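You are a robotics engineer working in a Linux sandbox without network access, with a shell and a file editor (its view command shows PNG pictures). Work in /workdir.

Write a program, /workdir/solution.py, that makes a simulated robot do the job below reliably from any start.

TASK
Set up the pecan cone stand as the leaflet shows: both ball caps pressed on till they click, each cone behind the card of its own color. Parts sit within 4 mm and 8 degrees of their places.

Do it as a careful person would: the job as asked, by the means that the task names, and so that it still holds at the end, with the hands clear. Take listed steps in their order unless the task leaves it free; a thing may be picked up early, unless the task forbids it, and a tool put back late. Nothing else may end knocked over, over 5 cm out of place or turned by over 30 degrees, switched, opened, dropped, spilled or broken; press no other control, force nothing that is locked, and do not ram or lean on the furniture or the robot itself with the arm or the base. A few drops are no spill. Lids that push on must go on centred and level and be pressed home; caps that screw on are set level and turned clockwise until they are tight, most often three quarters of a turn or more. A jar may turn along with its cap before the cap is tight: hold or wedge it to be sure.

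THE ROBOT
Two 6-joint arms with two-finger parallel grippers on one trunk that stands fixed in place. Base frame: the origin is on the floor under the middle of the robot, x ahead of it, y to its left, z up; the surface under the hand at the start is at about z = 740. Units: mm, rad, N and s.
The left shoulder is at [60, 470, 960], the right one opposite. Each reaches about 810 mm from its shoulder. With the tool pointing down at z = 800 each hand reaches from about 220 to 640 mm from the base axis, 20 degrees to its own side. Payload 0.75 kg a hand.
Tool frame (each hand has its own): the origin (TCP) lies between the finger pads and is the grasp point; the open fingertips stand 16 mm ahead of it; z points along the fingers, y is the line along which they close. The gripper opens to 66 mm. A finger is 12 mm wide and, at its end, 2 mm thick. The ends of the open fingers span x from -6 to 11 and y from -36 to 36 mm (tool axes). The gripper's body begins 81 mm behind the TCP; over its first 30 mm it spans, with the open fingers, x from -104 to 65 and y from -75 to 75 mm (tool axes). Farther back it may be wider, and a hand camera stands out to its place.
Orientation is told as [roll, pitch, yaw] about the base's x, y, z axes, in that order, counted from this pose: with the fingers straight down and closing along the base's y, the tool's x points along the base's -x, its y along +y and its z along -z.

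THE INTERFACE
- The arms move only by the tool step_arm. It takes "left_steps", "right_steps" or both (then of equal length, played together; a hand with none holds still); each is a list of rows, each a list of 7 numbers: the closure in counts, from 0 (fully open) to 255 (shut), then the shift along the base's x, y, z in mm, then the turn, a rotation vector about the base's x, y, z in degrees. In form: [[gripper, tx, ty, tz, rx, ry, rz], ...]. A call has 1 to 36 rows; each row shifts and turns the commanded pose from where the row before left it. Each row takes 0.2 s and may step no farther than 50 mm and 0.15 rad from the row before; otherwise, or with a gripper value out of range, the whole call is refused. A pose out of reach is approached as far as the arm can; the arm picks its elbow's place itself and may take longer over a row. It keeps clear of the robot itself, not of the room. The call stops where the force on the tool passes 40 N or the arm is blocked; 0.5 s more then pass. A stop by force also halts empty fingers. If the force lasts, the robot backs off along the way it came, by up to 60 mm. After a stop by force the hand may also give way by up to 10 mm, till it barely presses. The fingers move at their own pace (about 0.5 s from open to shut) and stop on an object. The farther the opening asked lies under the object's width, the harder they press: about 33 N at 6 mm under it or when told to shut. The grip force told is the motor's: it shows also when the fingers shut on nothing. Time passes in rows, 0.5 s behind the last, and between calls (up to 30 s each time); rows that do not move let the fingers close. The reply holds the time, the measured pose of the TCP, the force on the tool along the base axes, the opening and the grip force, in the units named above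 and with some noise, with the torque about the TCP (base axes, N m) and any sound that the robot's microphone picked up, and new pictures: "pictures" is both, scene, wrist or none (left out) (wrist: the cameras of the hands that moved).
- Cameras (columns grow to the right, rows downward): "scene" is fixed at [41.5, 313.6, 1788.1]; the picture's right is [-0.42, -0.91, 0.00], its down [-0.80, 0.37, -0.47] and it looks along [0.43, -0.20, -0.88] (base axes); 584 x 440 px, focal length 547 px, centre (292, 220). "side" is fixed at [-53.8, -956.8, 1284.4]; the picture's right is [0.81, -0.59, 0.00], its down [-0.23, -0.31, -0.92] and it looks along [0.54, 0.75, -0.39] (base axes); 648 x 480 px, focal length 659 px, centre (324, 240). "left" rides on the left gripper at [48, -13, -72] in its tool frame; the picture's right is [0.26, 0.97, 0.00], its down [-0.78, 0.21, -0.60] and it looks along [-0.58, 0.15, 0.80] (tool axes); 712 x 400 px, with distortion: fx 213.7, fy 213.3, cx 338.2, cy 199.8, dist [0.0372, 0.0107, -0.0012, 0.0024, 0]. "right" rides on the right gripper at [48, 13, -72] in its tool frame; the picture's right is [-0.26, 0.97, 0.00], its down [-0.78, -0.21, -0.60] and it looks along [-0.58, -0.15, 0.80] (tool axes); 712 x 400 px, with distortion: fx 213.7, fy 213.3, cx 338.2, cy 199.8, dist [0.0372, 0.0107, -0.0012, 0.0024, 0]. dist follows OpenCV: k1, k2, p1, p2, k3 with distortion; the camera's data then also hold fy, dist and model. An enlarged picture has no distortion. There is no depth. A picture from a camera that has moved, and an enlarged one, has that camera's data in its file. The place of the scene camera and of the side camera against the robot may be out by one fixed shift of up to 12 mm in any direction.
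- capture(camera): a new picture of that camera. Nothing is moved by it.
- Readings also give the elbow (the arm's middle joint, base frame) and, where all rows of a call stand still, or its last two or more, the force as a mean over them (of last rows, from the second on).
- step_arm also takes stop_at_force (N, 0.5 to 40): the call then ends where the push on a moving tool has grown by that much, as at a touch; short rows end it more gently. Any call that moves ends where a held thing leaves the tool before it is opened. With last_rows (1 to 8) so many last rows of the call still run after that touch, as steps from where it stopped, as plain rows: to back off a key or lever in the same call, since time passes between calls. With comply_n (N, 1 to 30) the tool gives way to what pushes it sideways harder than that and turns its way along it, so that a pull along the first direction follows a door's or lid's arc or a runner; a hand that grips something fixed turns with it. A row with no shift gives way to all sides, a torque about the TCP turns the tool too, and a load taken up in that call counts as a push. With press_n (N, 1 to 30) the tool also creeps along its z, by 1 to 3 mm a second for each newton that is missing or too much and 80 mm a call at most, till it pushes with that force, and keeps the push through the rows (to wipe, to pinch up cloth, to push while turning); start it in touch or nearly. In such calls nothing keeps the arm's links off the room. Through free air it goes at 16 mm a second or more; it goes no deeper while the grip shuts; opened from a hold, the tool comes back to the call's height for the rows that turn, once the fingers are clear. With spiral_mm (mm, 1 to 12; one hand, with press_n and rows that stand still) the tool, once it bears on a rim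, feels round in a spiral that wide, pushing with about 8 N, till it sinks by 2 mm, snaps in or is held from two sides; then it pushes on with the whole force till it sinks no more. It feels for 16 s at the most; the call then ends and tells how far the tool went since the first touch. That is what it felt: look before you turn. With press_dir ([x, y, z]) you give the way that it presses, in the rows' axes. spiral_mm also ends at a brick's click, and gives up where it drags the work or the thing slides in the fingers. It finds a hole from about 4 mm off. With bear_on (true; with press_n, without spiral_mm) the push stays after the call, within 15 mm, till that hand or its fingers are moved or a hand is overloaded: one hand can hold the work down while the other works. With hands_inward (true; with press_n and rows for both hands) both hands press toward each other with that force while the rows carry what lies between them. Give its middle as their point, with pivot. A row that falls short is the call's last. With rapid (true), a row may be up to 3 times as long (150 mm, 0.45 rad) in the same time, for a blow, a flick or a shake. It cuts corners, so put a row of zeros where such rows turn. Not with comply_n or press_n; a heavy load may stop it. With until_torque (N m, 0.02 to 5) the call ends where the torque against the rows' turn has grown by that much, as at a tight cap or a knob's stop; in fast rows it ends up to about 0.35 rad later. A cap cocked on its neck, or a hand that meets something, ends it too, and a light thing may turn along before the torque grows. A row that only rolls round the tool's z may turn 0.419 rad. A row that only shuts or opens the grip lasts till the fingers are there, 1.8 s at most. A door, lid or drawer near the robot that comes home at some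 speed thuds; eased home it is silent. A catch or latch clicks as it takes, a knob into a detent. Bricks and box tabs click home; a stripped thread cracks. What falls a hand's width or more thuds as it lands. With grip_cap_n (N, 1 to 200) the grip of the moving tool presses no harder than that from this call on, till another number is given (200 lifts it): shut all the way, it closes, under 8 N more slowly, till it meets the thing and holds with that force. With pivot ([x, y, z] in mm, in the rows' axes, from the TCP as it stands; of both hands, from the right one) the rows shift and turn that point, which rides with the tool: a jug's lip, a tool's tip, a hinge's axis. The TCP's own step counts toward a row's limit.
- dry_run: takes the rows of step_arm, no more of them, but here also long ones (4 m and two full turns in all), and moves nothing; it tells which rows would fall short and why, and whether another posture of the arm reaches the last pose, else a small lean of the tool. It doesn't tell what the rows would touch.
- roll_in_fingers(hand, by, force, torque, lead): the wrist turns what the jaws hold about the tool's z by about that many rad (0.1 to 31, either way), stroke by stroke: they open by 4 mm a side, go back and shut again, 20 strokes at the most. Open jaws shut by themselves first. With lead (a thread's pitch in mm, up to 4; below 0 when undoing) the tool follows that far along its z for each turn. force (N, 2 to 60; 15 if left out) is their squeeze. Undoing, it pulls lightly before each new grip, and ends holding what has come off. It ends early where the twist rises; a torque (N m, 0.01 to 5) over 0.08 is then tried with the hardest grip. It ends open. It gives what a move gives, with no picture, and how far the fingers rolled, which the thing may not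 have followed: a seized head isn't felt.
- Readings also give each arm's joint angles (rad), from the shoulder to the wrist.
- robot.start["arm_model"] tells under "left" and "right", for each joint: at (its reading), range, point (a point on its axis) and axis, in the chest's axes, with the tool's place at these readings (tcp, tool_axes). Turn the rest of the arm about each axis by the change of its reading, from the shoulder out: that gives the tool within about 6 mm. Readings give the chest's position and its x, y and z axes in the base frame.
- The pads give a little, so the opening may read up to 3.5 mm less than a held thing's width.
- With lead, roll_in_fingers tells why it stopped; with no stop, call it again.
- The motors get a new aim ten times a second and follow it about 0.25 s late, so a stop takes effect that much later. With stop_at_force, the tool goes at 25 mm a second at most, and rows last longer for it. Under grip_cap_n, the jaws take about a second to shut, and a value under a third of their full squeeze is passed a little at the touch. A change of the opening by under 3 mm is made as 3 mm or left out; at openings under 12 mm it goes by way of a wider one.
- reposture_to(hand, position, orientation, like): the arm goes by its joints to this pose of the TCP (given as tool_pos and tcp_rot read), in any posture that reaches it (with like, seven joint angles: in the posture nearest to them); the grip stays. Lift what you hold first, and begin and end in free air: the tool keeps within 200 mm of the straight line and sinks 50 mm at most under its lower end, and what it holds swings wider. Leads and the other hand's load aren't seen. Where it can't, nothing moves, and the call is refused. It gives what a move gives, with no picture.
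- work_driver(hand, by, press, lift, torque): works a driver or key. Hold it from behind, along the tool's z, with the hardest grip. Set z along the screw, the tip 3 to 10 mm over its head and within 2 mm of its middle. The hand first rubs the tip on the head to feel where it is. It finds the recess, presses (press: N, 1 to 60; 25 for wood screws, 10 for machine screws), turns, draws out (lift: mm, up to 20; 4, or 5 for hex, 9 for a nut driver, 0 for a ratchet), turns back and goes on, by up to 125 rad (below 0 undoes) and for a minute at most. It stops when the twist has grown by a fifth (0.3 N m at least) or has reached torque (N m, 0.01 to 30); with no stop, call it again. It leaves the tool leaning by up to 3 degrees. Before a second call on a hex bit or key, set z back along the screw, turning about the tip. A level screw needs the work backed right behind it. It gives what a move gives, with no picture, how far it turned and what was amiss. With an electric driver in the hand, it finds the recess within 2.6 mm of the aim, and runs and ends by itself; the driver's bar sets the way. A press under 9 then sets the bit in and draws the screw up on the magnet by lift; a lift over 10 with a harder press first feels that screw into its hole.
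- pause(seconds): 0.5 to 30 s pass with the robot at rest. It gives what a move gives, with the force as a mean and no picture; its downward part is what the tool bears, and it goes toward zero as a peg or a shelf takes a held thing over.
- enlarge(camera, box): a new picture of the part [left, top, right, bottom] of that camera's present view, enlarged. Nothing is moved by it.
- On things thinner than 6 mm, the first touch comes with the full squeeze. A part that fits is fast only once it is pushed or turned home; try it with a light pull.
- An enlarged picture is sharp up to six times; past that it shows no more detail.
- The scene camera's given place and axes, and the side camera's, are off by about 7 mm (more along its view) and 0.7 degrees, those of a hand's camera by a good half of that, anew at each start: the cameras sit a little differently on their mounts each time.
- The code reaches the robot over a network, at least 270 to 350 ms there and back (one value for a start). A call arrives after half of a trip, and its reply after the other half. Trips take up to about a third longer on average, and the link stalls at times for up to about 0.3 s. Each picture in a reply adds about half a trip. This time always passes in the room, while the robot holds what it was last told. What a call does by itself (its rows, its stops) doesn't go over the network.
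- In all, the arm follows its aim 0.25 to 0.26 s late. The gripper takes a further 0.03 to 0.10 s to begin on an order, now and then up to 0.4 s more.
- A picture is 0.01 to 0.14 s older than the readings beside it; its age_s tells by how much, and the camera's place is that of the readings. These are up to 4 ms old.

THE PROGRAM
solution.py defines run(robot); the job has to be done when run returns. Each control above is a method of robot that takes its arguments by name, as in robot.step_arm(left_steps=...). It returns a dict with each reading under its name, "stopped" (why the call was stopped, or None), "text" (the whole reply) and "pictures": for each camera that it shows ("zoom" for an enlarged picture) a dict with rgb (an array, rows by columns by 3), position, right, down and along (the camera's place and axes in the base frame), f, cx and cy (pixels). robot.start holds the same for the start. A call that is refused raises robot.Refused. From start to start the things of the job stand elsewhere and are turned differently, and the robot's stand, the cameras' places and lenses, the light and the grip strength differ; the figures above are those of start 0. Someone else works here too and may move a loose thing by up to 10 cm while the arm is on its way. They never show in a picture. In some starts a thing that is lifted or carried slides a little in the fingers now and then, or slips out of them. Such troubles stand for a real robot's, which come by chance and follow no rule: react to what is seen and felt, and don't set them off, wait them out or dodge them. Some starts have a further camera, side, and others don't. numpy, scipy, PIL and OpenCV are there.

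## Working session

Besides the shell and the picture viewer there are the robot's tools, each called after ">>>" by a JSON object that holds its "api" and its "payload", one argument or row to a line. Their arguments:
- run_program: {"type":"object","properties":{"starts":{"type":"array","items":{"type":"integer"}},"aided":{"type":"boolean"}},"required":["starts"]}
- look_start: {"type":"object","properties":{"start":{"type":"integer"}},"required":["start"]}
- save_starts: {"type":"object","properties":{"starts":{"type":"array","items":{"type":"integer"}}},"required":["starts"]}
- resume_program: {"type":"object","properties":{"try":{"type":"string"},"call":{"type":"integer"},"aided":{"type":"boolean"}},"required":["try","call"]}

Start 0 reads:
time_s: 0.0
left_tool_pos: [379.0, 173.8, 982.0]
left_tcp_rot: [0.012, 0.011, -0.003]
left_contact_force: [0.0, 0.1, 0.6]
left_moment: [-0.01, 0.02, 0.0]
left_gripper_width: 65.9
left_grip_force: 0.1
left_joint angles: [0.749, 0.29, 0.0, 1.445, 0.0, 1.424, 0.744]
left_elbow: [165.1, 373.0, 1231.1]
right_tool_pos: [349.0, -688.1, 1009.5]
right_tcp_rot: [0.016, 0.023, -0.002]
right_contact_force: [-0.3, -0.7, -0.3]
right_moment: [0.05, 0.01, -0.02]
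right_gripper_width: 65.9
right_grip_force: 0.1
right_joint angles: [-0.646, 0.04, 0.0, 1.693, -0.002, 1.438, -0.646]
right_elbow: [117.1, -513.0, 1257.0]
chest position: [0.1, 0.2, 959.9]
chest axes: [[1.0, 0.0, 0.0], [0.0, 1.0, 0.0], [0.0, 0.0, 1.0]]
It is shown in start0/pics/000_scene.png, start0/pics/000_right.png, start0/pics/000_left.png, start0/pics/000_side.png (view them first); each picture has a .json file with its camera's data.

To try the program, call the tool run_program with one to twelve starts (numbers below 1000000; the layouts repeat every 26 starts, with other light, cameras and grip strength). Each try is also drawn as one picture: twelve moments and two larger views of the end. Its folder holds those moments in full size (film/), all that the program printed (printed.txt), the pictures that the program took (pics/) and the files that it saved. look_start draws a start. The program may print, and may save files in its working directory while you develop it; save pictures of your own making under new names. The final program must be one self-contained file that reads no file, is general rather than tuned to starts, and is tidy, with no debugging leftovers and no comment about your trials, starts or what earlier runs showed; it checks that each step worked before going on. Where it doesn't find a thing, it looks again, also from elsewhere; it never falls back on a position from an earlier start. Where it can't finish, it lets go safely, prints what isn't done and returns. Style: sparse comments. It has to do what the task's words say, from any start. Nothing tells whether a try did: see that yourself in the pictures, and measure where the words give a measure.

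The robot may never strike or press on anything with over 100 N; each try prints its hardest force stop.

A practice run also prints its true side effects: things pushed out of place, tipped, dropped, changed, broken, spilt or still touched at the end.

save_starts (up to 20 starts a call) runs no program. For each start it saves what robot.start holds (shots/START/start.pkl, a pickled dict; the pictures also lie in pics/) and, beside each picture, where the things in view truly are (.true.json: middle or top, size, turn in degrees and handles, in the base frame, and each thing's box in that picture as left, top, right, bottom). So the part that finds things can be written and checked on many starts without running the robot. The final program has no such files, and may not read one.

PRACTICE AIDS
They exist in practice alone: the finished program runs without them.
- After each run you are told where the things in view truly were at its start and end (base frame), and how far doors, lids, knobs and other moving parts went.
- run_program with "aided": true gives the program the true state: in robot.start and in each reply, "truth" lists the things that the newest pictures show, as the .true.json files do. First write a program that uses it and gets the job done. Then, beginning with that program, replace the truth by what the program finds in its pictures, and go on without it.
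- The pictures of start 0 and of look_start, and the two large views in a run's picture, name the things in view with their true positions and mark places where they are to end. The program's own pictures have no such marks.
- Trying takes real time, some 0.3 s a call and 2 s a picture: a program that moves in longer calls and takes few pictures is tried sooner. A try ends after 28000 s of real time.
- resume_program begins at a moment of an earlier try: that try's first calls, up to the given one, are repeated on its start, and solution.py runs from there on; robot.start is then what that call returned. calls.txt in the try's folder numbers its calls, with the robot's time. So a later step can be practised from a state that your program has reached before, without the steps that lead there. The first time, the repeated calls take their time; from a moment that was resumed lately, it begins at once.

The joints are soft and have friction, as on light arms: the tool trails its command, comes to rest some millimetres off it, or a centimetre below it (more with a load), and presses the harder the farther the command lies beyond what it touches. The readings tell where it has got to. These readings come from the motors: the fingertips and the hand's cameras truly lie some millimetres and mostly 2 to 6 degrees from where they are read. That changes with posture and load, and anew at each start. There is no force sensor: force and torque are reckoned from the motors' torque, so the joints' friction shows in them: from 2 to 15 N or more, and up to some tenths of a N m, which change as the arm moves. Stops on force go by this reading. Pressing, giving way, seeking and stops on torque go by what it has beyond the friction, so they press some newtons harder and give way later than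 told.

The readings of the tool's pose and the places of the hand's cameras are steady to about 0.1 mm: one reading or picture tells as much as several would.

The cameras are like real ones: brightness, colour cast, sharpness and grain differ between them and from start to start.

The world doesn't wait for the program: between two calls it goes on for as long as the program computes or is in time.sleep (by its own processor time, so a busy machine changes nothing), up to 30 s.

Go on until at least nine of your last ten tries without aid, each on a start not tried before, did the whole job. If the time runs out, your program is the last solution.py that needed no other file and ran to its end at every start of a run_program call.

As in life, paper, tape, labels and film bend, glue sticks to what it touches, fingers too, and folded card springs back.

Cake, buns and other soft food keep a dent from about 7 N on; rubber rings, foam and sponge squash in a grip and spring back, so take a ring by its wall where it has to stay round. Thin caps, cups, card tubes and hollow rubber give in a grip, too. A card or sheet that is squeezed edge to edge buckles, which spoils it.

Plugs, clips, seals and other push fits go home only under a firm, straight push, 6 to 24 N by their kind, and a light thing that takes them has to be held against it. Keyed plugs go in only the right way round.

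```bash
cd /workdir; ls -laR . | head -50; cat start0/pics/*.json; nproc; free -g
```

```text
.:
total 16
drwxr-xr-x  4 agent agent 4096 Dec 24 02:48 .
drwxr-xr-x 22 root  root  4096 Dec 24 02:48 ..
drwxr-xr-x  2 agent agent 4096 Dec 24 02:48 pics
drwxr-xr-x  3 agent agent 4096 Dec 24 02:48 start0

./pics:
total 8
drwxr-xr-x 2 agent agent 4096 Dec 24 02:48 .
drwxr-xr-x 4 agent agent 4096 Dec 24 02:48 ..

./start0:
total 12
drwxr-xr-x 3 agent agent 4096 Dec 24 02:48 .
drwxr-xr-x 4 agent agent 4096 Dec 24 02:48 ..
drwxr-xr-x 2 agent agent 4096 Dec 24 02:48 pics

./start0/pics:
total 1696
drwxr-xr-x 2 agent agent   4096 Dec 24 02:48 .
drwxr-xr-x 3 agent agent   4096 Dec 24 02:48 ..
-rw-r--r-- 1 agent agent    272 Jan  1  1970 000_left.json
-rw-r--r-- 1 agent agent 350500 Jan  1  1970 000_left.png
-rw-r--r-- 1 agent agent    274 Jan  1  1970 000_right.json
-rw-r--r-- 1 agent agent 448695 Jan  1  1970 000_right.png
-rw-r--r-- 1 agent agent    196 Jan  1  1970 000_scene.json
-rw-r--r-- 1 agent agent 427530 Jan  1  1970 000_scene.png
-rw-r--r-- 1 agent agent    197 Jan  1  1970 000_side.json
-rw-r--r-- 1 agent agent 476011 Jan  1  1970 000_side.png
{"position": [331.7, 161.3, 1053.8], "right": [-0.2513, 0.9677, 0.0148], "down": [0.7835, 0.1944, 0.5902], "along": [0.5683, 0.16, -0.8071], "f": 213.7, "cx": 338.2, "cy": 199.8, "fy": 213.3, "dist": [0.0372, 0.0107, -0.0012, 0.0024, 0], "model": "radial", "age_s": 0.054}{"position": [302.9, -676.4, 1083.0], "right": [0.2588, 0.9659, 0.01], "down": [0.7883, -0.2172, 0.5757], "along": [0.5582, -0.1412, -0.8176], "f": 213.7, "cx": 338.2, "cy": 199.8, "fy": 213.3, "dist": [0.0372, 0.0107, -0.0012, 0.0024, 0], "model": "radial", "age_s": 0.041}{"position": [41.5, 313.6, 1788.1], "right": [-0.4204, -0.9073, 0.0], "down": [-0.7988, 0.3701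, -0.4742], "along": [0.4303, -0.1993, -0.8804], "f": 546.8, "cx": 292.0, "cy": 220.0, "age_s": 0.032}{"position": [-53.8, -956.8, 1284.4], "right": [0.8099, -0.5866, 0.0], "down": [-0.2277, -0.3143, -0.9216], "along": [0.5406, 0.7464, -0.3881], "f": 659.4, "cx": 324.0, "cy": 240.0, "age_s": 0.045}2
               total        used        free      shared  buff/cache   available
Mem:               3           0           3           0           0           3
Swap:              0           0           0
```

View /workdir/start0/pics/000_scene.png

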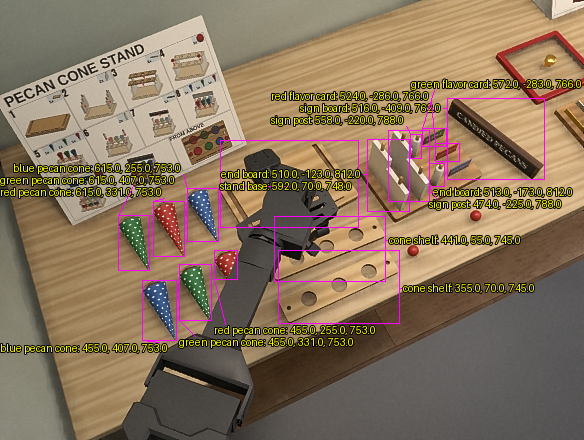

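View /workdir/start0/pics/000_right.png

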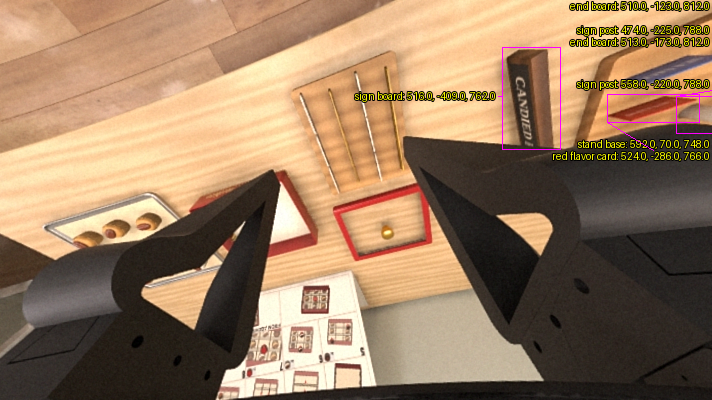

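View /workdir/start0/pics/000_left.png

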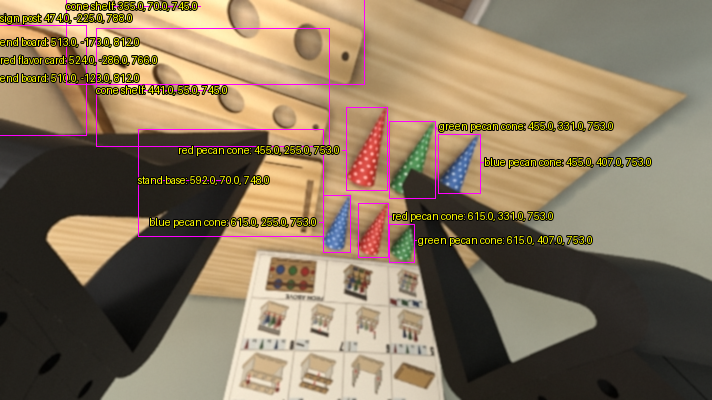

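View /workdir/start0/pics/000_side.png

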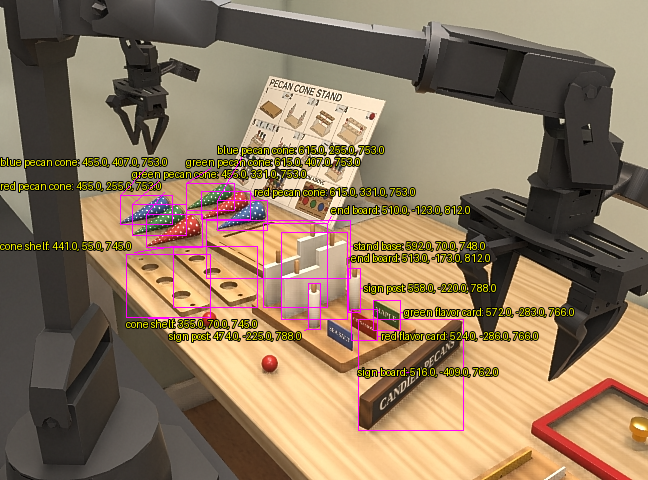

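>>> {"api": "save_starts", "payload": {
  "starts": [0,1,2,3,4,5,6,7,8,9,10,11,12]
}}

```text
shots/0: start.pkl, pics/000_scene.true.json, pics/000_right.true.json, pics/000_left.true.json, pics/000_side.true.json
shots/1: start.pkl, pics/000_scene.true.json, pics/000_right.true.json, pics/000_left.true.json, pics/000_side.true.json
shots/2: start.pkl, pics/000_scene.true.json, pics/000_right.true.json, pics/000_left.true.json, pics/000_side.true.json
shots/3: start.pkl, pics/000_scene.true.json, pics/000_right.true.json, pics/000_left.true.json, pics/000_side.true.json
shots/4: start.pkl, pics/000_scene.true.json, pics/000_right.true.json, pics/000_left.true.json, pics/000_side.true.json
shots/5: start.pkl, pics/000_scene.true.json, pics/000_right.true.json, pics/000_left.true.json, pics/000_side.true.json
shots/6: start.pkl, pics/000_scene.true.json, pics/000_right.true.json, pics/000_left.true.json, pics/000_side.true.json
shots/7: start.pkl, pics/000_scene.true.json, pics/000_right.true.json, pics/000_left.true.json, pics/000_side.true.json
shots/8: start.pkl, pics/000_scene.true.json, pics/000_right.true.json, pics/000_left.true.json, pics/000_side.true.json
shots/9: start.pkl, pics/000_scene.true.json, pics/000_right.true.json, pics/000_left.true.json, pics/000_side.true.json
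shots/10: start.pkl, pics/000_scene.true.json, pics/000_right.true.json, pics/000_left.true.json, pics/000_side.true.json
shots/11: start.pkl, pics/000_scene.true.json, pics/000_right.true.json, pics/000_left.true.json, pics/000_side.true.json
shots/12: start.pkl, pics/000_scene.true.json, pics/000_right.true.json, pics/000_left.true.json, pics/000_side.true.json
```

>>> {"api": "look_start", "payload": {
  "start": 1
}}

```text
time_s: 0.0
left_tool_pos: [352.5, 225.2, 1078.1]
left_tcp_rot: [0.01, 0.01, -0.002]
left_contact_force: [0.5, -0.2, -0.1]
left_moment: [0.0, 0.0, 0.0]
left_gripper_width: 66.0
left_grip_force: 0.1
left_joint angles: [0.698, 0.087, 0.0, 1.403, -0.002, 1.667, 0.695]
left_elbow: [125.1, 415.0, 1254.2]
right_tool_pos: [329.8, -124.2, 1011.8]
right_tcp_rot: [-0.012, 0.009, 0.004]
right_contact_force: [0.1, 0.1, 0.6]
right_moment: [-0.01, 0.01, 0.01]
right_gripper_width: 66.0
right_grip_force: 0.0
right_joint angles: [0.908, 0.288, 0.0, 1.349, 0.0, 1.52, 0.904]
right_elbow: [147.0, -357.9, 1231.0]
chest position: [0.0, 0.0, 960.0]
chest axes: [[1.0, 0.0, 0.0], [0.0, 1.0, 0.0], [0.0, 0.0, 1.0]]
pictures: runs/002_start1/pics/000_scene.png, runs/002_start1/pics/000_right.png, runs/002_start1/pics/000_left.png, runs/002_start1/pics/000_side.png
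```

>>> {"api": "save_starts", "payload": {
  "starts": [13,14,15,16,17,18,19,20,21,22,23,24,25]
}}

```text
shots/13: start.pkl, pics/000_scene.true.json, pics/000_right.true.json, pics/000_left.true.json, pics/000_side.true.json
shots/14: start.pkl, pics/000_scene.true.json, pics/000_right.true.json, pics/000_left.true.json, pics/000_side.true.json
shots/15: start.pkl, pics/000_scene.true.json, pics/000_right.true.json, pics/000_left.true.json, pics/000_side.true.json
shots/16: start.pkl, pics/000_scene.true.json, pics/000_right.true.json, pics/000_left.true.json, pics/000_side.true.json
shots/17: start.pkl, pics/000_scene.true.json, pics/000_right.true.json, pics/000_left.true.json, pics/000_side.true.json
shots/18: start.pkl, pics/000_scene.true.json, pics/000_right.true.json, pics/000_left.true.json, pics/000_side.true.json
shots/19: start.pkl, pics/000_scene.true.json, pics/000_right.true.json, pics/000_left.true.json, pics/000_side.true.json
shots/20: start.pkl, pics/000_scene.true.json, pics/000_right.true.json, pics/000_left.true.json, pics/000_side.true.json
shots/21: start.pkl, pics/000_scene.true.json, pics/000_right.true.json, pics/000_left.true.json, pics/000_side.true.json
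shots/22: start.pkl, pics/000_scene.true.json, pics/000_right.true.json, pics/000_left.true.json, pics/000_side.true.json
shots/23: start.pkl, pics/000_scene.true.json, pics/000_right.true.json, pics/000_left.true.json, pics/000_side.true.json
shots/24: start.pkl, pics/000_scene.true.json, pics/000_right.true.json, pics/000_left.true.json, pics/000_side.true.json
shots/25: start.pkl, pics/000_scene.true.json, pics/000_right.true.json, pics/000_left.true.json, pics/000_side.true.json
```

```bash
cd /workdir; ls shots/0 shots/0/pics; cat shots/0/pics/000_scene.true.json; echo; python3 -c "
import pickle
s=pickle.load(open('shots/0/start.pkl','rb'))
for k,v in s.items():
    if k=='pictures':
        for c,p in v.items(): print(c,{a:(b if a!='rgb' else b.shape) for a,b in p.items()})
    else: print(k,repr(v))
"; python3 -c "import cv2,scipy,numpy,sys;print(cv2.__version__,scipy.__version__,numpy.__version__,sys.version)"; pip list 2>/dev/null
```

```text
shots/0:
pics
start.pkl

shots/0/pics:
000_left.json
000_left.png
000_left.true.json
000_right.json
000_right.png
000_right.true.json
000_scene.json
000_scene.png
000_scene.true.json
000_side.json
000_side.png
000_side.true.json
{"time_s": 0.0, "things": [{"name": "stand base", "centre": [592.0, 70.0, 748.0], "size": [256.0, 172.0, 16.0], "yaw": -85.0, "tilt": 0, "foot_top_z": [740.0, 756.0], "box": [220, 140, 358, 227]}, {"name": "end board", "centre": [510.0, -123.0, 812.0], "size": [10.0, 128.0, 132.0], "yaw": -86.0, "tilt": 0, "foot_top_z": [746.0, 878.0], "box": [367, 139, 409, 211]}, {"name": "cone shelf", "centre": [355.0, 70.0, 745.0], "size": [250.0, 54.0, 10.0], "yaw": -90.0, "tilt": 0, "foot_top_z": [740.0, 750.0], "box": [278, 250, 399, 323]}, {"name": "sign post", "centre": [558.0, -220.0, 788.0], "size": [18.0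, 18.0, 85.0], "yaw": -86.0, "tilt": 0, "foot_top_z": [746.0, 831.0], "box": [410, 134, 421, 158]}, {"name": "end board", "centre": [513.0, -173.0, 812.0], "size": [10.0, 128.0, 132.0], "yaw": -86.0, "tilt": 0, "foot_top_z": [746.0, 878.0], "box": [388, 130, 429, 201]}, {"name": "cone shelf", "centre": [441.0, 55.0, 745.0], "size": [250.0, 54.0, 10.0], "yaw": -92.0, "tilt": 0, "foot_top_z": [740.0, 750.0], "box": [274, 216, 385, 281]}, {"name": "sign post", "centre": [474.0, -225.0, 788.0], "size": [18.0, 18.0, 85.0], "yaw": -86.0, "tilt": 0, "foot_top_z": [746.0, 831.0], "box": [429, 163, 444, 186]}, {"name": "sign board", "centre": [516.0, -409.0, 762.0], "size": [250.0, 16.0, 44.0], "yaw": -164.0, "tilt": 0, "foot_top_z": [740.0, 784.0], "box": [447, 98, 544, 179]}, {"name": "red pecan cone", "centre": [455.0, 255.0, 753.0], "size": [47.0, 47.0, 122.0], "yaw": -90.0, "tilt": 79, "foot_top_z": [718.0, 788.0], "box": [214, 250, 237, 279]}, {"name": "red pecan cone", "centre": [615.0, 331.0, 753.0], "size": [47.0, 47.0, 122.0], "yaw": -90.0, "tilt": 79, "foot_top_z": [718.0, 788.0], "box": [153, 201, 184, 256]}, {"name": "red flavor card", "centre": [524.0, -286.0, 766.0], "size": [56.0, 2.0, 40.0], "yaw": -86.0, "tilt": 0, "foot_top_z": [746.0, 786.0], "box": [435, 143, 459, 161]}, {"name": "green pecan cone", "centre": [455.0, 331.0, 753.0], "size": [47.0, 47.0, 122.0], "yaw": -90.0, "tilt": 79, "foot_top_z": [718.0, 788.0], "box": [179, 264, 211, 320]}, {"name": "green pecan cone", "centre": [615.0, 407.0, 753.0], "size": [47.0, 47.0, 122.0], "yaw": -90.0, "tilt": 79, "foot_top_z": [718.0, 788.0], "box": [118, 215, 149, 270]}, {"name": "green flavor card", "centre": [572.0, -283.0, 766.0], "size": [56.0, 2.0, 40.0], "yaw": -86.0, "tilt": 0, "foot_top_z": [746.0, 786.0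], "box": [422, 128, 446, 146]}, {"name": "blue pecan cone", "centre": [455.0, 407.0, 753.0], "size": [47.0, 47.0, 122.0], "yaw": -90.0, "tilt": 79, "foot_top_z": [718.0, 788.0], "box": [142, 280, 176, 340]}, {"name": "blue pecan cone", "centre": [615.0, 255.0, 753.0], "size": [47.0, 47.0, 122.0], "yaw": -90.0, "tilt": 79, "foot_top_z": [718.0, 788.0], "box": [187, 188, 218, 241]}]}
stopped None
text 'time_s: 0.0\nleft_tool_pos: [379.0, 173.8, 982.0]\nleft_tcp_rot: [0.012, 0.011, -0.003]\nleft_contact_force: [0.0, 0.1, 0.6]\nleft_moment: [-0.01, 0.02, 0.0]\nleft_gripper_width: 65.9\nleft_grip_force: 0.1\nleft_joint angles: [0.749, 0.29, 0.0, 1.445, 0.0, 1.424, 0.744]\nleft_elbow: [165.1, 373.0, 1231.1]\nright_tool_pos: [349.0, -688.1, 1009.5]\nright_tcp_rot: [0.016, 0.023, -0.002]\nright_contact_force: [-0.3, -0.7, -0.3]\nright_moment: [0.05, 0.01, -0.02]\nright_gripper_width: 65.9\nright_grip_force: 0.1\nright_joint angles: [-0.646, 0.04, 0.0, 1.693, -0.002, 1.438, -0.646]\nright_elbow: [117.1, -513.0, 1257.0]\nchest position: [0.1, 0.2, 959.9]\nchest axes: [[1.0, 0.0, 0.0], [0.0, 1.0, 0.0], [0.0, 0.0, 1.0]]'
time_s 0.0
left_tool_pos [379.0, 173.8, 982.0]
left_tcp_rot [0.012, 0.011, -0.003]
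left_contact_force [0.0, 0.1, 0.6]
left_moment [-0.01, 0.02, 0.0]
left_gripper_width 65.9
left_grip_force 0.1
left_joint angles [0.749, 0.29, 0.0, 1.445, 0.0, 1.424, 0.744]
left_elbow [165.1, 373.0, 1231.1]
right_tool_pos [349.0, -688.1, 1009.5]
right_tcp_rot [0.016, 0.023, -0.002]
right_contact_force [-0.3, -0.7, -0.3]
right_moment [0.05, 0.01, -0.02]
right_gripper_width 65.9
right_grip_force 0.1
right_joint angles [-0.646, 0.04, 0.0, 1.693, -0.002, 1.438, -0.646]
right_elbow [117.1, -513.0, 1257.0]
chest position [0.1, 0.2, 959.9]
chest axes [[1.0, 0.0, 0.0], [0.0, 1.0, 0.0], [0.0, 0.0, 1.0]]
scene {'position': array([  41.5,  313.6, 1788.1]), 'right': array([-0.4204, -0.9073,  0.    ]), 'down': array([-0.7988,  0.3701, -0.4742]), 'along': array([ 0.4303, -0.1993, -0.8804]), 'f': 546.8, 'cx': 292.0, 'cy': 220.0, 'age_s': 0.032, 'rgb': (440, 584, 3)}
right {'position': array([ 302.9, -676.4, 1083. ]), 'right': array([0.2588, 0.9659, 0.01  ]), 'down': array([ 0.7883, -0.2172,  0.5757]), 'along': array([ 0.5582, -0.1412, -0.8176]), 'f': 213.7, 'cx': 338.2, 'cy': 199.8, 'fy': 213.3, 'dist': array([ 0.0372,  0.0107, -0.0012,  0.0024,  0.    ]), 'model': 'radial', 'age_s': 0.041, 'rgb': (400, 712, 3)}
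left {'position': array([ 331.7,  161.3, 1053.8]), 'right': array([-0.2513,  0.9677,  0.0148]), 'down': array([0.7835, 0.1944, 0.5902]), 'along': array([ 0.5683,  0.16  , -0.8071]), 'f': 213.7, 'cx': 338.2, 'cy': 199.8, 'fy': 213.3, 'dist': array([ 0.0372,  0.0107, -0.0012,  0.0024,  0.    ]), 'model': 'radial', 'age_s': 0.054, 'rgb': (400, 712, 3)}
side {'position': array([ -53.8, -956.8, 1284.4]), 'right': array([ 0.8099, -0.5866,  0.    ]), 'down': array([-0.2277, -0.3143, -0.9216]), 'along': array([ 0.5406,  0.7464, -0.3881]), 'f': 659.4, 'cx': 324.0, 'cy': 240.0, 'age_s': 0.045, 'rgb': (480, 648, 3)}
arm_model {'left': {'at': [0.74805, 0.28955, 0.00017, 1.44478, -0.0007, 1.42436, 0.74368], 'range': [[-3.05433, 3.05433], [-1.81514, 1.22173], [0.0, 0.0], [0.03491, 3.10669], [-3.05433, 3.05433], [-1.8326, 2.19911], [-3.05433, 3.05433]], 'point': [[60.0, 470.0, -48.1], [60.0, 470.0, 0.0], [60.0, 470.0, 0.0], [164.6, 372.9, 270.5], [309.2, 238.7, 238.0], [381.6, 171.6, 221.7], [380.3, 172.8, 117.0]], 'axis': [[0.0, 0.0, -1.0], [0.6803, 0.733, 0.0], [0.0, 0.0, 0.0], [0.6803, 0.733, 0.0], [-0.7232, 0.6712, 0.1628], [0.6803, 0.7329, 0.0007], [0.0121, -0.0121, 0.9999]], 'slides': [False, False, False, False, False, False, False], 'tcp': [379.2, 174.0, 22.0], 'tool_axes': [[-0.9999, 0.0037, 0.0113], [0.0038, 0.9999, 0.0121], [-0.0113, 0.0121, -0.9999]]}, 'right': {'at': [-0.6463, 0.04032, 0.0, 1.69227, -0.00122, 1.43745, -0.6449], 'range': [[-3.05433, 3.05433], [-1.81514, 1.22173], [0.0, 0.0], [0.03491, 3.10669], [-3.05433, 3.05433], [-1.8326, 2.19911], [-3.05433, 3.05433]], 'point': [[60.0, -470.0, -48.0], [60.0, -470.0, 0.0], [60.0, -470.0, 0.0], [117.1, -513.1, 297.4], [274.7, -632.0, 265.2], [353.5, -691.4, 249.0], [351.1, -689.7, 144.3]], 'axis': [[0.0, 0.0, 1.0], [0.6022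, 0.7983, 0.0], [0.0, 0.0, 0.0], [0.6022, 0.7983, 0.0], [0.7879, -0.5944, -0.161], [0.6021, 0.7984, -0.0012], [-0.0234, 0.0162, -0.9996]], 'slides': [False, False, False, False, False, False, False], 'tcp': [348.9, -688.2, 49.4], 'tool_axes': [[-0.9997, 0.0018, 0.0227], [0.0021, 0.9999, 0.0161], [-0.0226, 0.0162, -0.9996]]}}
4.12.0 1.16.1 2.3.5 3.13.15 (main, Aug  5 2026, 12:25:43) [GCC 15.3.0]
```

View /workdir/runs/002_start1/pics/000_scene.png

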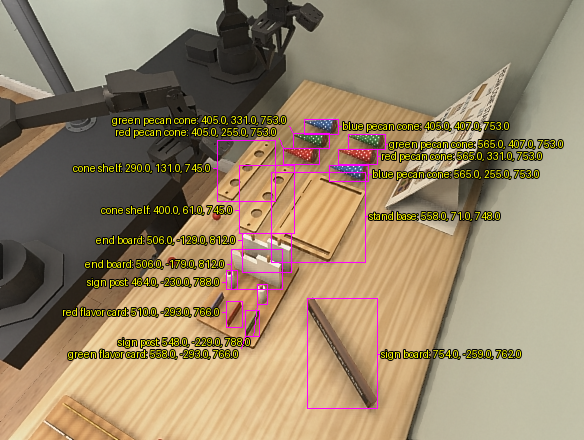

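```bash
cd /workdir; cat > lay.py <<'E'
import json,pickle,glob,numpy as np
from PIL import Image
for s in range(26):
    st=pickle.load(open(f'shots/{s}/start.pkl','rb'))
    T={}
    for f in glob.glob(f'shots/{s}/pics/*.true.json'):
        for t in json.load(open(f))['things']:
            T[(t['name'],tuple(t['centre']))]=t
    print('==',s,list(st['pictures']),np.round(st['pictures']['scene']['position']),st['pictures']['scene']['f'],st['left_tool_pos'],st['right_tool_pos'])
    print('; '.join(f"{k[0].replace('pecan ','').replace('flavor ','')} {int(k[1][0])},{int(k[1][1])},{int(k[1][2])} y{int(t['yaw'])}" for k,t in sorted(T.items())))
for b in range(0,26,9):
    ims=[Image.open(f'shots/{s}/pics/000_scene.png') for s in range(b,min(b+9,26))]
    W=Image.new('RGB',(584*3,440*3))
    for i,im in enumerate(ims): W.paste(im,(584*(i%3),440*(i//3)))
    W.save(f'/tmp/m{b}.png')
E
python3 lay.py
```

```text
== 0 ['scene', 'right', 'left', 'side'] [  42.  314. 1788.] 546.8 [379.0, 173.8, 982.0] [349.0, -688.1, 1009.5]
blue cone 455,407,753 y-90; blue cone 615,255,753 y-90; cone shelf 355,70,745 y-90; cone shelf 441,55,745 y-92; end board 510,-123,812 y-86; end board 513,-173,812 y-86; green card 572,-283,766 y-86; green cone 455,331,753 y-90; green cone 615,407,753 y-90; red card 524,-286,766 y-86; red cone 455,255,753 y-90; red cone 615,331,753 y-90; sign board 516,-409,762 y-164; sign post 474,-225,788 y-86; sign post 558,-220,788 y-86; stand base 592,70,748 y-85
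== 1 ['scene', 'right', 'left', 'side'] [ 806. -561. 1616.] 398.7 [352.5, 225.2, 1078.1] [329.8, -124.2, 1011.8]
blue cone 405,407,753 y-90; blue cone 565,255,753 y-90; cone shelf 290,131,745 y-91; cone shelf 400,61,745 y-88; end board 506,-179,812 y-90; end board 506,-129,812 y-90; green card 558,-293,766 y-90; green cone 405,331,753 y-90; green cone 565,407,753 y-90; red card 510,-293,766 y-90; red cone 405,255,753 y-90; red cone 565,331,753 y-90; sign board 754,-259,762 y-35; sign post 464,-230,788 y-90; sign post 548,-229,788 y-90; stand base 558,71,748 y-90
== 2 ['scene', 'right', 'left', 'side'] [ 641. -650. 1501.] 458.9 [326.6, 134.8, 1022.8] [335.2, -109.0, 1031.8]
blue cone 405,407,753 y-90; blue cone 565,255,753 y-90; cone shelf 301,77,745 y-82; cone shelf 402,55,745 y-87; end board 462,-173,812 y-88; end board 463,-223,812 y-88; green card 519,-335,766 y-88; green cone 405,331,753 y-90; green cone 565,407,753 y-90; red card 471,-336,766 y-88; red cone 405,255,753 y-90; red cone 565,331,753 y-90; sign board 735,-231,762 y-14; sign post 423,-274,788 y-88; sign post 507,-271,788 y-88; stand base 540,8,748 y-91
== 3 ['scene', 'right', 'left', 'side'] [-292. -874. 2035.] 604.4 [367.2, 196.7, 1001.1] [317.9, -153.3, 1057.5]
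blue cone 405,407,753 y-90; blue cone 565,255,753 y-90; cone shelf 309,26,745 y-85; cone shelf 397,28,745 y-88; end board 465,-208,812 y-95; end board 470,-158,812 y-95; green card 506,-327,766 y-95; green cone 405,331,753 y-90; green cone 565,407,753 y-90; red card 459,-322,766 y-95; red cone 405,255,753 y-90; red cone 565,331,753 y-90; sign board 698,-206,762 y-168; sign post 419,-254,788 y-95; sign post 502,-262,788 y-95; stand base 582,-6,748 y-179
== 4 ['scene', 'right', 'left', 'side'] [ 160.  543. 1790.] 520.4 [382.6, 298.7, 1043.2] [361.2, -669.7, 965.5]
blue cone 455,457,753 y-90; blue cone 615,305,753 y-90; cone shelf 357,64,745 y-91; cone shelf 447,73,745 y-92; end board 525,-148,812 y-90; end board 525,-98,812 y-90; green card 577,-262,766 y-90; green cone 455,381,753 y-90; green cone 615,457,753 y-90; red card 529,-262,766 y-90; red cone 455,305,753 y-90; red cone 615,381,753 y-90; sign board 741,-195,762 y68; sign post 483,-198,788 y-90; sign post 567,-198,788 y-90; stand base 618,105,748 y82
== 5 ['scene', 'right', 'left', 'side'] [ 144. -710. 1467.] 558.0 [393.9, 209.4, 979.6] [276.1, -82.2, 1060.0]
blue cone 405,407,753 y-90; blue cone 565,255,753 y-90; cone shelf 304,50,745 y-93; cone shelf 393,65,745 y-88; end board 496,-212,812 y-100; end board 504,-163,812 y-100; green card 528,-333,766 y-100; green cone 405,331,753 y-90; green cone 565,407,753 y-90; red card 481,-325,766 y-100; red cone 405,255,753 y-90; red cone 565,331,753 y-90; sign board 667,-295,762 y-83; sign post 446,-255,788 y-100; sign post 529,-268,788 y-100; stand base 545,52,748 y82
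== 6 ['scene', 'right', 'left', 'side'] [ 619. -775. 1931.] 559.7 [312.7, 163.3, 1044.9] [284.5, -46.2, 1044.2]
blue cone 405,457,753 y-90; blue cone 565,305,753 y-90; cone shelf 298,83,745 y-88; cone shelf 403,88,745 y-100; end board 475,-167,812 y-90; end board 476,-117,812 y-90; green card 527,-281,766 y-90; green cone 405,381,753 y-90; green cone 565,457,753 y-90; red card 479,-281,766 y-90; red cone 405,305,753 y-90; red cone 565,381,753 y-90; sign board 596,-265,762 y88; sign post 433,-216,788 y-90; sign post 517,-217,788 y-90; stand base 572,95,748 y-92
== 7 ['scene', 'right', 'left', 'side'] [  561. -1056.  1605.] 604.4 [380.4, 169.8, 980.3] [334.8, -109.9, 1000.4]
blue cone 405,407,753 y-90; blue cone 565,255,753 y-90; cone shelf 298,25,745 y-95; cone shelf 429,32,745 y-89; end board 455,-154,812 y-78; end board 465,-203,812 y-78; green card 541,-303,766 y-78; green cone 405,331,753 y-90; green cone 565,407,753 y-90; red card 494,-314,766 y-78; red cone 405,255,753 y-90; red cone 565,331,753 y-90; sign board 650,-251,762 y-87; sign post 435,-261,788 y-78; sign post 517,-243,788 y-78; stand base 581,83,748 y87
== 8 ['scene', 'right', 'left', 'side'] [ 619. -709. 1468.] 459.6 [365.8, 200.7, 1016.1] [337.1, -101.6, 982.8]
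blue cone 405,407,753 y-90; blue cone 565,255,753 y-90; cone shelf 301,37,745 y-92; cone shelf 399,-2,745 y-86; end board 484,-196,812 y-89; end board 485,-246,812 y-89; green card 540,-359,766 y-89; green cone 405,331,753 y-90; green cone 565,407,753 y-90; red card 492,-360,766 y-89; red cone 405,255,753 y-90; red cone 565,331,753 y-90; sign board 625,-231,762 y-107; sign post 444,-297,788 y-89; sign post 528,-295,788 y-89; stand base 546,67,748 y-86
== 9 ['scene', 'right', 'left', 'side'] [ 371. -704. 1514.] 487.3 [306.5, 175.9, 1059.7] [274.4, -90.7, 1063.0]
blue cone 405,407,753 y-90; blue cone 565,255,753 y-90; cone shelf 306,66,745 y-89; cone shelf 400,75,745 y-98; end board 475,-198,812 y-90; end board 475,-148,812 y-90; green card 527,-312,766 y-90; green cone 405,331,753 y-90; green cone 565,407,753 y-90; red card 479,-312,766 y-90; red cone 405,255,753 y-90; red cone 565,331,753 y-90; sign board 754,-256,762 y133; sign post 433,-248,788 y-90; sign post 517,-248,788 y-90; stand base 570,30,748 y-83
== 10 ['scene', 'right', 'left', 'side'] [  56. -796. 1782.] 604.4 [394.1, 251.8, 1012.3] [330.7, -122.0, 980.1]
blue cone 405,407,753 y-90; blue cone 565,255,753 y-90; cone shelf 313,33,745 y-90; cone shelf 420,36,745 y-88; end board 475,-198,812 y-90; end board 475,-148,812 y-90; green card 527,-312,766 y-90; green cone 405,331,753 y-90; green cone 565,407,753 y-90; red card 479,-312,766 y-90; red cone 405,255,753 y-90; red cone 565,331,753 y-90; sign board 675,-232,762 y-43; sign post 433,-248,788 y-90; sign post 517,-248,788 y-90; stand base 569,64,748 y-95
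== 11 ['scene', 'right', 'left', 'side'] [-161. -695. 1777.] 604.4 [314.7, 159.8, 1057.9] [337.3, -99.3, 990.5]
blue cone 405,407,753 y-90; blue cone 565,255,753 y-90; cone shelf 292,34,745 y-87; cone shelf 381,57,745 y-85; end board 475,-198,812 y-90; end board 475,-148,812 y-90; green card 527,-312,766 y-90; green cone 405,331,753 y-90; green cone 565,407,753 y-90; red card 479,-312,766 y-90; red cone 405,255,753 y-90; red cone 565,331,753 y-90; sign board 664,-235,762 y118; sign post 433,-248,788 y-90; sign post 517,-248,788 y-90; stand base 577,20,748 y172
== 12 ['scene', 'right', 'left', 'side'] [ 595. -529. 1649.] 401.5 [306.4, 177.6, 1070.8] [283.2, -54.6, 1068.1]
blue cone 355,407,753 y-90; blue cone 515,255,753 y-90; cone shelf 245,-21,745 y-89; cone shelf 345,66,745 y-97; end board 425,-132,812 y-86; end board 429,-182,812 y-86; green card 489,-292,766 y-86; green cone 355,331,753 y-90; green cone 515,407,753 y-90; red card 442,-295,766 y-86; red cone 355,255,753 y-90; red cone 515,331,753 y-90; sign board 663,-242,762 y100; sign post 391,-235,788 y-86; sign post 475,-229,788 y-86; stand base 530,69,748 y-93
== 13 ['scene', 'right', 'left', 'side'] [-159. -942. 2176.] 604.4 [267.8, 108.6, 1064.9] [338.4, -97.3, 984.0]
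blue cone 405,407,753 y-90; blue cone 565,255,753 y-90; cone shelf 302,38,745 y-90; cone shelf 422,51,745 y-94; end board 476,-148,812 y-88; end board 477,-198,812 y-88; green card 532,-311,766 y-88; green cone 405,331,753 y-90; green cone 565,407,753 y-90; red card 484,-312,766 y-88; red cone 405,255,753 y-90; red cone 565,331,753 y-90; sign board 640,-262,762 y-111; sign post 437,-249,788 y-88; sign post 521,-247,788 y-88; stand base 576,28,748 y-90
== 14 ['scene', 'right', 'left', 'side'] [ 490. -629. 1554.] 439.2 [378.6, 174.7, 988.8] [275.4, -86.2, 1055.1]
blue cone 405,407,753 y-90; blue cone 565,255,753 y-90; cone shelf 313,78,745 y-89; cone shelf 404,44,745 y-93; end board 484,-188,812 y-95; end board 488,-139,812 y-95; green card 525,-307,766 y-95; green cone 405,331,753 y-90; green cone 565,407,753 y-90; red card 477,-302,766 y-95; red cone 405,255,753 y-90; red cone 565,331,753 y-90; sign board 688,-225,762 y-97; sign post 437,-234,788 y-95; sign post 521,-242,788 y-95; stand base 577,57,748 y-88
== 15 ['scene', 'right', 'left', 'side'] [ 220. -706. 1362.] 495.9 [356.9, 217.0, 1005.7] [326.9, -133.6, 1042.8]
blue cone 405,407,753 y-90; blue cone 565,255,753 y-90; cone shelf 295,24,745 y-85; cone shelf 402,51,745 y-97; end board 465,-221,812 y-93; end board 467,-171,812 y-93; green card 511,-337,766 y-93; green cone 405,331,753 y-90; green cone 565,407,753 y-90; red card 463,-335,766 y-93; red cone 405,255,753 y-90; red cone 565,331,753 y-90; sign board 665,-214,762 y-42; sign post 421,-269,788 y-93; sign post 504,-273,788 y-93; stand base 552,61,748 y93
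== 16 ['scene', 'right', 'left', 'side'] [ 607. -777. 1842.] 604.4 [365.7, 201.0, 1003.5] [348.5, -52.2, 1004.6]
blue cone 405,457,753 y-90; blue cone 565,305,753 y-90; cone shelf 284,95,745 y-90; cone shelf 384,91,745 y-79; end board 492,-148,812 y-94; end board 496,-98,812 y-94; green card 536,-266,766 y-94; green cone 405,381,753 y-90; green cone 565,457,753 y-90; red card 488,-262,766 y-94; red cone 405,305,753 y-90; red cone 565,381,753 y-90; sign board 729,-154,762 y128; sign post 447,-195,788 y-94; sign post 530,-201,788 y-94; stand base 548,115,748 y-88
== 17 ['scene', 'right', 'left', 'side'] [ 123. -626. 1476.] 496.5 [348.6, 230.7, 1079.6] [282.7, -60.6, 1054.1]
blue cone 455,407,753 y-90; blue cone 615,255,753 y-90; cone shelf 355,57,745 y-82; cone shelf 447,60,745 y-89; end board 508,-177,812 y-93; end board 510,-127,812 y-93; green card 555,-294,766 y-93; green cone 455,331,753 y-90; green cone 615,407,753 y-90; red card 507,-291,766 y-93; red cone 455,255,753 y-90; red cone 615,331,753 y-90; sign board 654,-263,762 y-92; sign post 464,-225,788 y-93; sign post 548,-229,788 y-93; stand base 587,69,748 y-89
== 18 ['scene', 'right', 'left', 'side'] [ 752. -674. 1407.] 468.4 [360.7, 210.4, 1059.8] [336.1, -106.3, 1048.5]
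blue cone 405,407,753 y-90; blue cone 565,255,753 y-90; cone shelf 305,80,745 y-84; cone shelf 405,59,745 y-94; end board 500,-220,812 y-90; end board 500,-170,812 y-90; green card 553,-333,766 y-90; green cone 405,331,753 y-90; green cone 565,407,753 y-90; red card 505,-334,766 y-90; red cone 405,255,753 y-90; red cone 565,331,753 y-90; sign board 614,-229,762 y-95; sign post 458,-270,788 y-90; sign post 542,-269,788 y-90; stand base 557,55,748 y-87
== 19 ['scene', 'right', 'left', 'side'] [ 656. -708. 1985.] 545.3 [318.3, 153.1, 1056.4] [337.0, -102.6, 999.1]
blue cone 405,407,753 y-90; blue cone 565,255,753 y-90; cone shelf 319,75,745 y-92; cone shelf 406,81,745 y-84; end board 467,-167,812 y-89; end board 468,-217,812 y-89; green card 523,-330,766 y-89; green cone 405,331,753 y-90; green cone 565,407,753 y-90; red card 475,-331,766 y-89; red cone 405,255,753 y-90; red cone 565,331,753 y-90; sign board 724,-251,762 y-78; sign post 428,-268,788 y-89; sign post 512,-266,788 y-89; stand base 558,17,748 y-93
== 20 ['scene', 'right', 'left', 'side'] [ 158. -707. 1389.] 571.3 [354.7, 221.0, 1052.9] [336.3, -104.8, 988.1]
blue cone 405,407,753 y-90; blue cone 565,255,753 y-90; cone shelf 317,60,745 y-86; cone shelf 400,76,745 y-88; end board 527,-176,812 y-75; end board 540,-224,812 y-75; green card 620,-321,766 y-75; green cone 405,331,753 y-90; green cone 565,407,753 y-90; red card 573,-334,766 y-75; red cone 405,255,753 y-90; red cone 565,331,753 y-90; sign board 721,-216,762 y-99; sign post 513,-284,788 y-75; sign post 594,-262,788 y-75; stand base 562,53,748 y-85
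== 21 ['scene', 'right', 'left', 'side'] [ 744. -476. 1644.] 431.3 [324.2, 138.3, 1009.8] [335.6, -107.2, 1049.5]
blue cone 405,407,753 y-90; blue cone 565,255,753 y-90; cone shelf 300,69,745 y-86; cone shelf 395,50,745 y-90; end board 460,-177,812 y-88; end board 462,-227,812 y-88; green card 518,-340,766 y-88; green cone 405,331,753 y-90; green cone 565,407,753 y-90; red card 470,-341,766 y-88; red cone 405,255,753 y-90; red cone 565,331,753 y-90; sign board 723,-188,762 y6; sign post 421,-279,788 y-88; sign post 505,-276,788 y-88; stand base 541,6,748 y-98
== 22 ['scene', 'right', 'left', 'side'] [ 799. -693. 1919.] 580.3 [367.0, 198.2, 985.3] [336.0, -105.0, 1025.7]
blue cone 405,407,753 y-90; blue cone 565,255,753 y-90; cone shelf 302,23,745 y-84; cone shelf 401,81,745 y-92; end board 457,-177,812 y-86; end board 461,-226,812 y-86; green card 521,-336,766 y-86; green cone 405,331,753 y-90; green cone 565,407,753 y-90; red card 473,-340,766 y-86; red cone 405,255,753 y-90; red cone 565,331,753 y-90; sign board 642,-216,762 y122; sign post 422,-279,788 y-86; sign post 506,-273,788 y-86; stand base 559,54,748 y-82
== 23 ['scene', 'right', 'left', 'side'] [-267. -994. 2139.] 604.4 [366.9, 199.0, 1030.2] [279.4, -71.6, 1045.4]
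blue cone 355,407,753 y-90; blue cone 515,255,753 y-90; cone shelf 241,58,745 y-90; cone shelf 335,58,745 y-86; end board 428,-216,812 y-94; end board 431,-166,812 y-94; green card 472,-334,766 y-94; green cone 355,331,753 y-90; green cone 515,407,753 y-90; red card 424,-330,766 y-94; red cone 355,255,753 y-90; red cone 515,331,753 y-90; sign board 647,-298,762 y-101; sign post 383,-263,788 y-94; sign post 467,-269,788 y-94; stand base 523,29,748 y-94
== 24 ['scene', 'right', 'left', 'side'] [ 690. -492. 1615.] 422.7 [368.5, 196.2, 986.2] [280.6, -66.4, 1065.0]
blue cone 355,407,753 y-90; blue cone 515,255,753 y-90; cone shelf 239,12,745 y-91; cone shelf 356,37,745 y-90; end board 428,-188,812 y-89; end board 428,-138,812 y-89; green card 482,-301,766 y-89; green cone 355,331,753 y-90; green cone 515,407,753 y-90; red card 434,-302,766 y-89; red cone 355,255,753 y-90; red cone 515,331,753 y-90; sign board 607,-223,762 y-79; sign post 387,-239,788 y-89; sign post 471,-237,788 y-89; stand base 497,51,748 y-88
== 25 ['scene', 'right', 'left', 'side'] [ 525. -587. 1624.] 408.9 [391.8, 232.8, 1026.1] [324.8, -137.4, 1011.4]
blue cone 405,407,753 y-90; blue cone 565,255,753 y-90; cone shelf 318,2,745 y-89; cone shelf 398,70,745 y-91; end board 554,-254,812 y-121; end board 580,-211,812 y-121; green card 540,-379,766 y-121; green cone 405,331,753 y-90; green cone 565,407,753 y-90; red card 499,-354,766 y-121; red cone 405,255,753 y-90; red cone 565,331,753 y-90; sign board 694,-106,762 y-179; sign post 492,-275,788 y-121; sign post 564,-319,788 y-121; stand base 555,61,748 y-95
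```

View /tmp/m0.png

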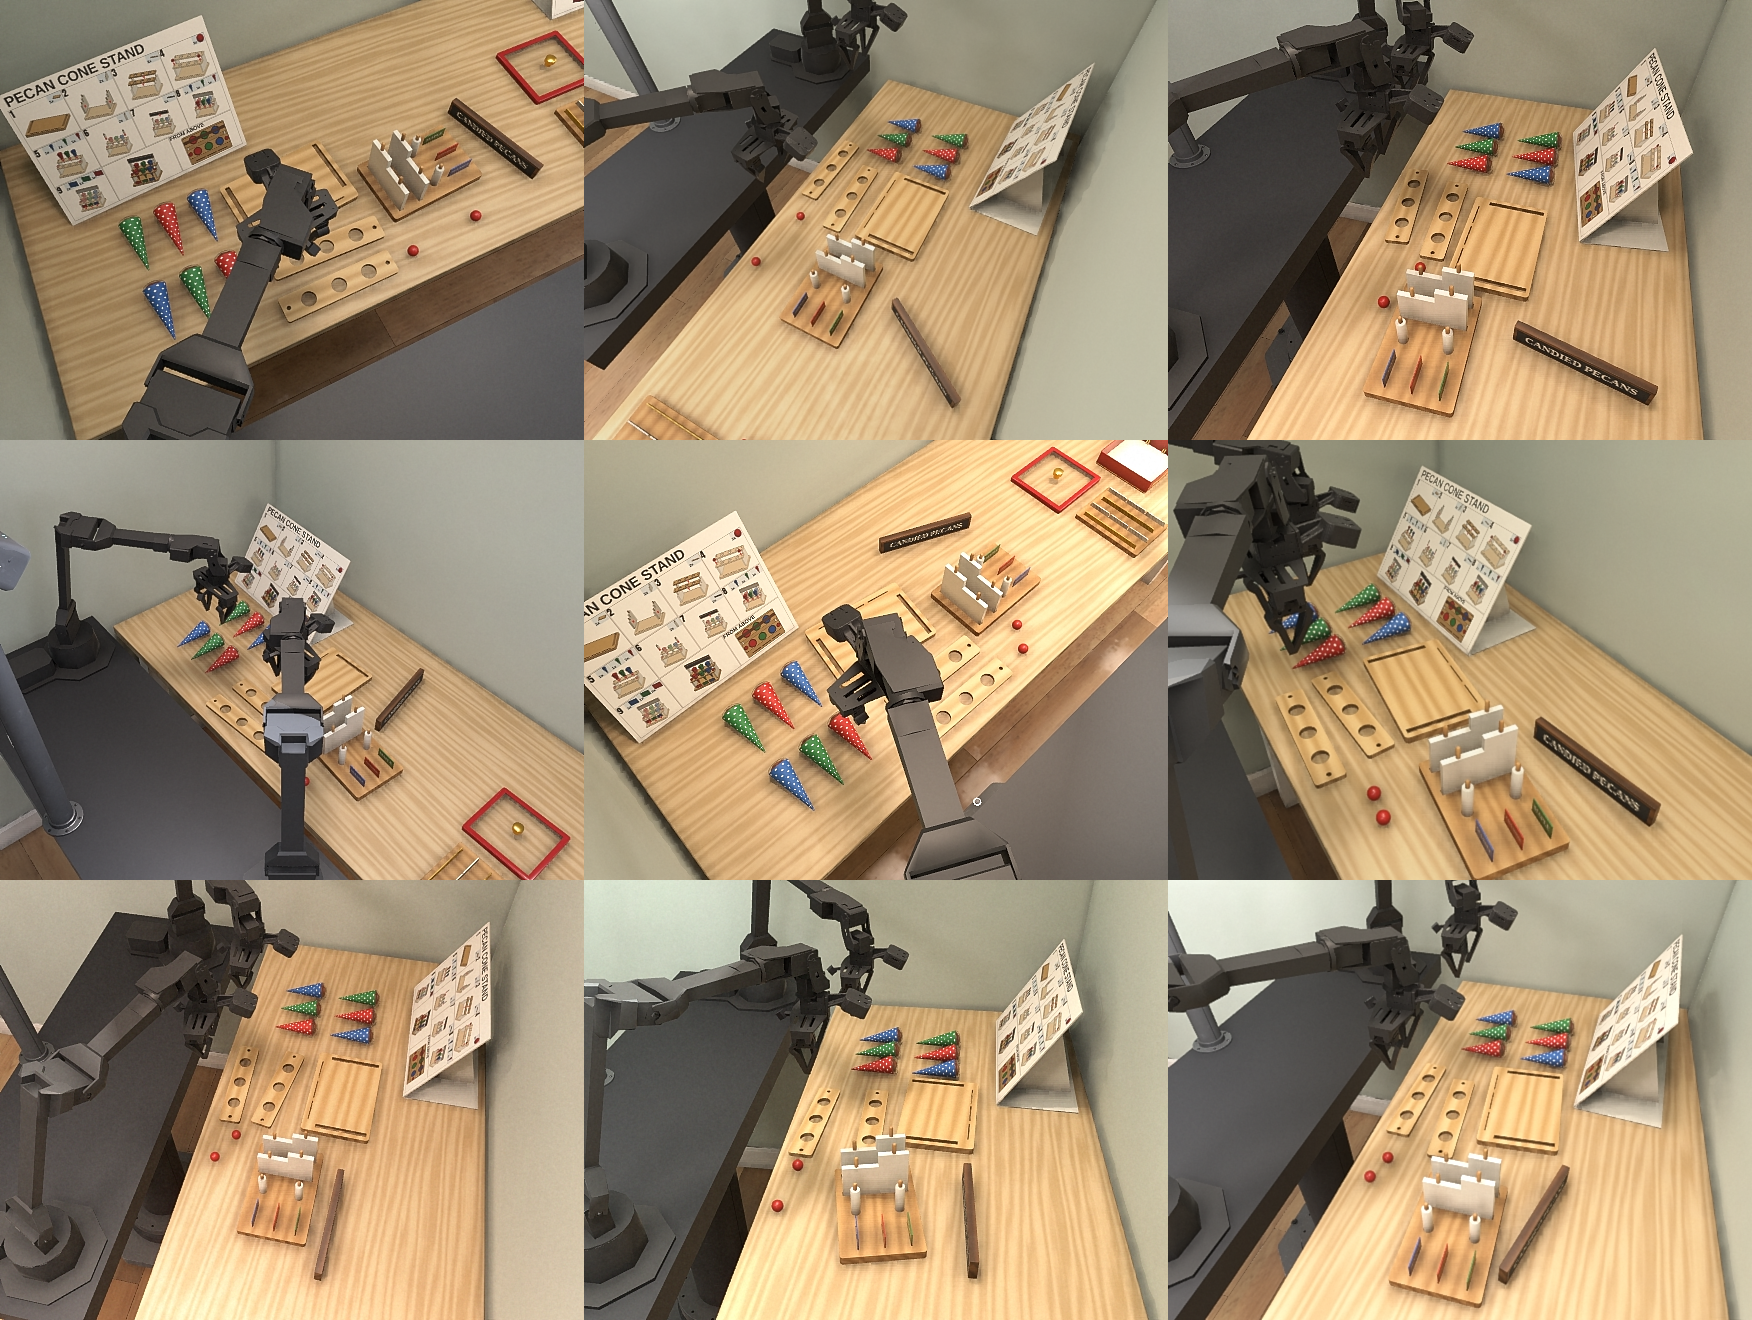

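```bash
cd /workdir; cat > solution.py <<'E'
import numpy as np
from PIL import Image
def run(robot):
    def z(cam,box,name):
        r=robot.enlarge(camera=cam,box=box)
        p=r['pictures']['zoom']
        print(name,p['rgb'].shape,{k:v for k,v in p.items() if k!='rgb'})
        Image.fromarray(p['rgb']).save(name+'.png')
    z('scene',[0,10,250,230],'leaf')
    z('scene',[0,70,110,160],'leaf_a')
    z('scene',[100,20,220,110],'leaf_b')
    z('scene',[40,130,140,220],'leaf_c')
    z('scene',[120,80,250,190],'leaf_d')
    z('scene',[350,100,500,230],'rack')
    z('side',[240,210,420,380],'rack_side')
    z('side',[110,170,300,330],'cones_side')
    print(robot.start['truth'])
    print([a for a in dir(robot)])
E
```

```text
(no output)
```

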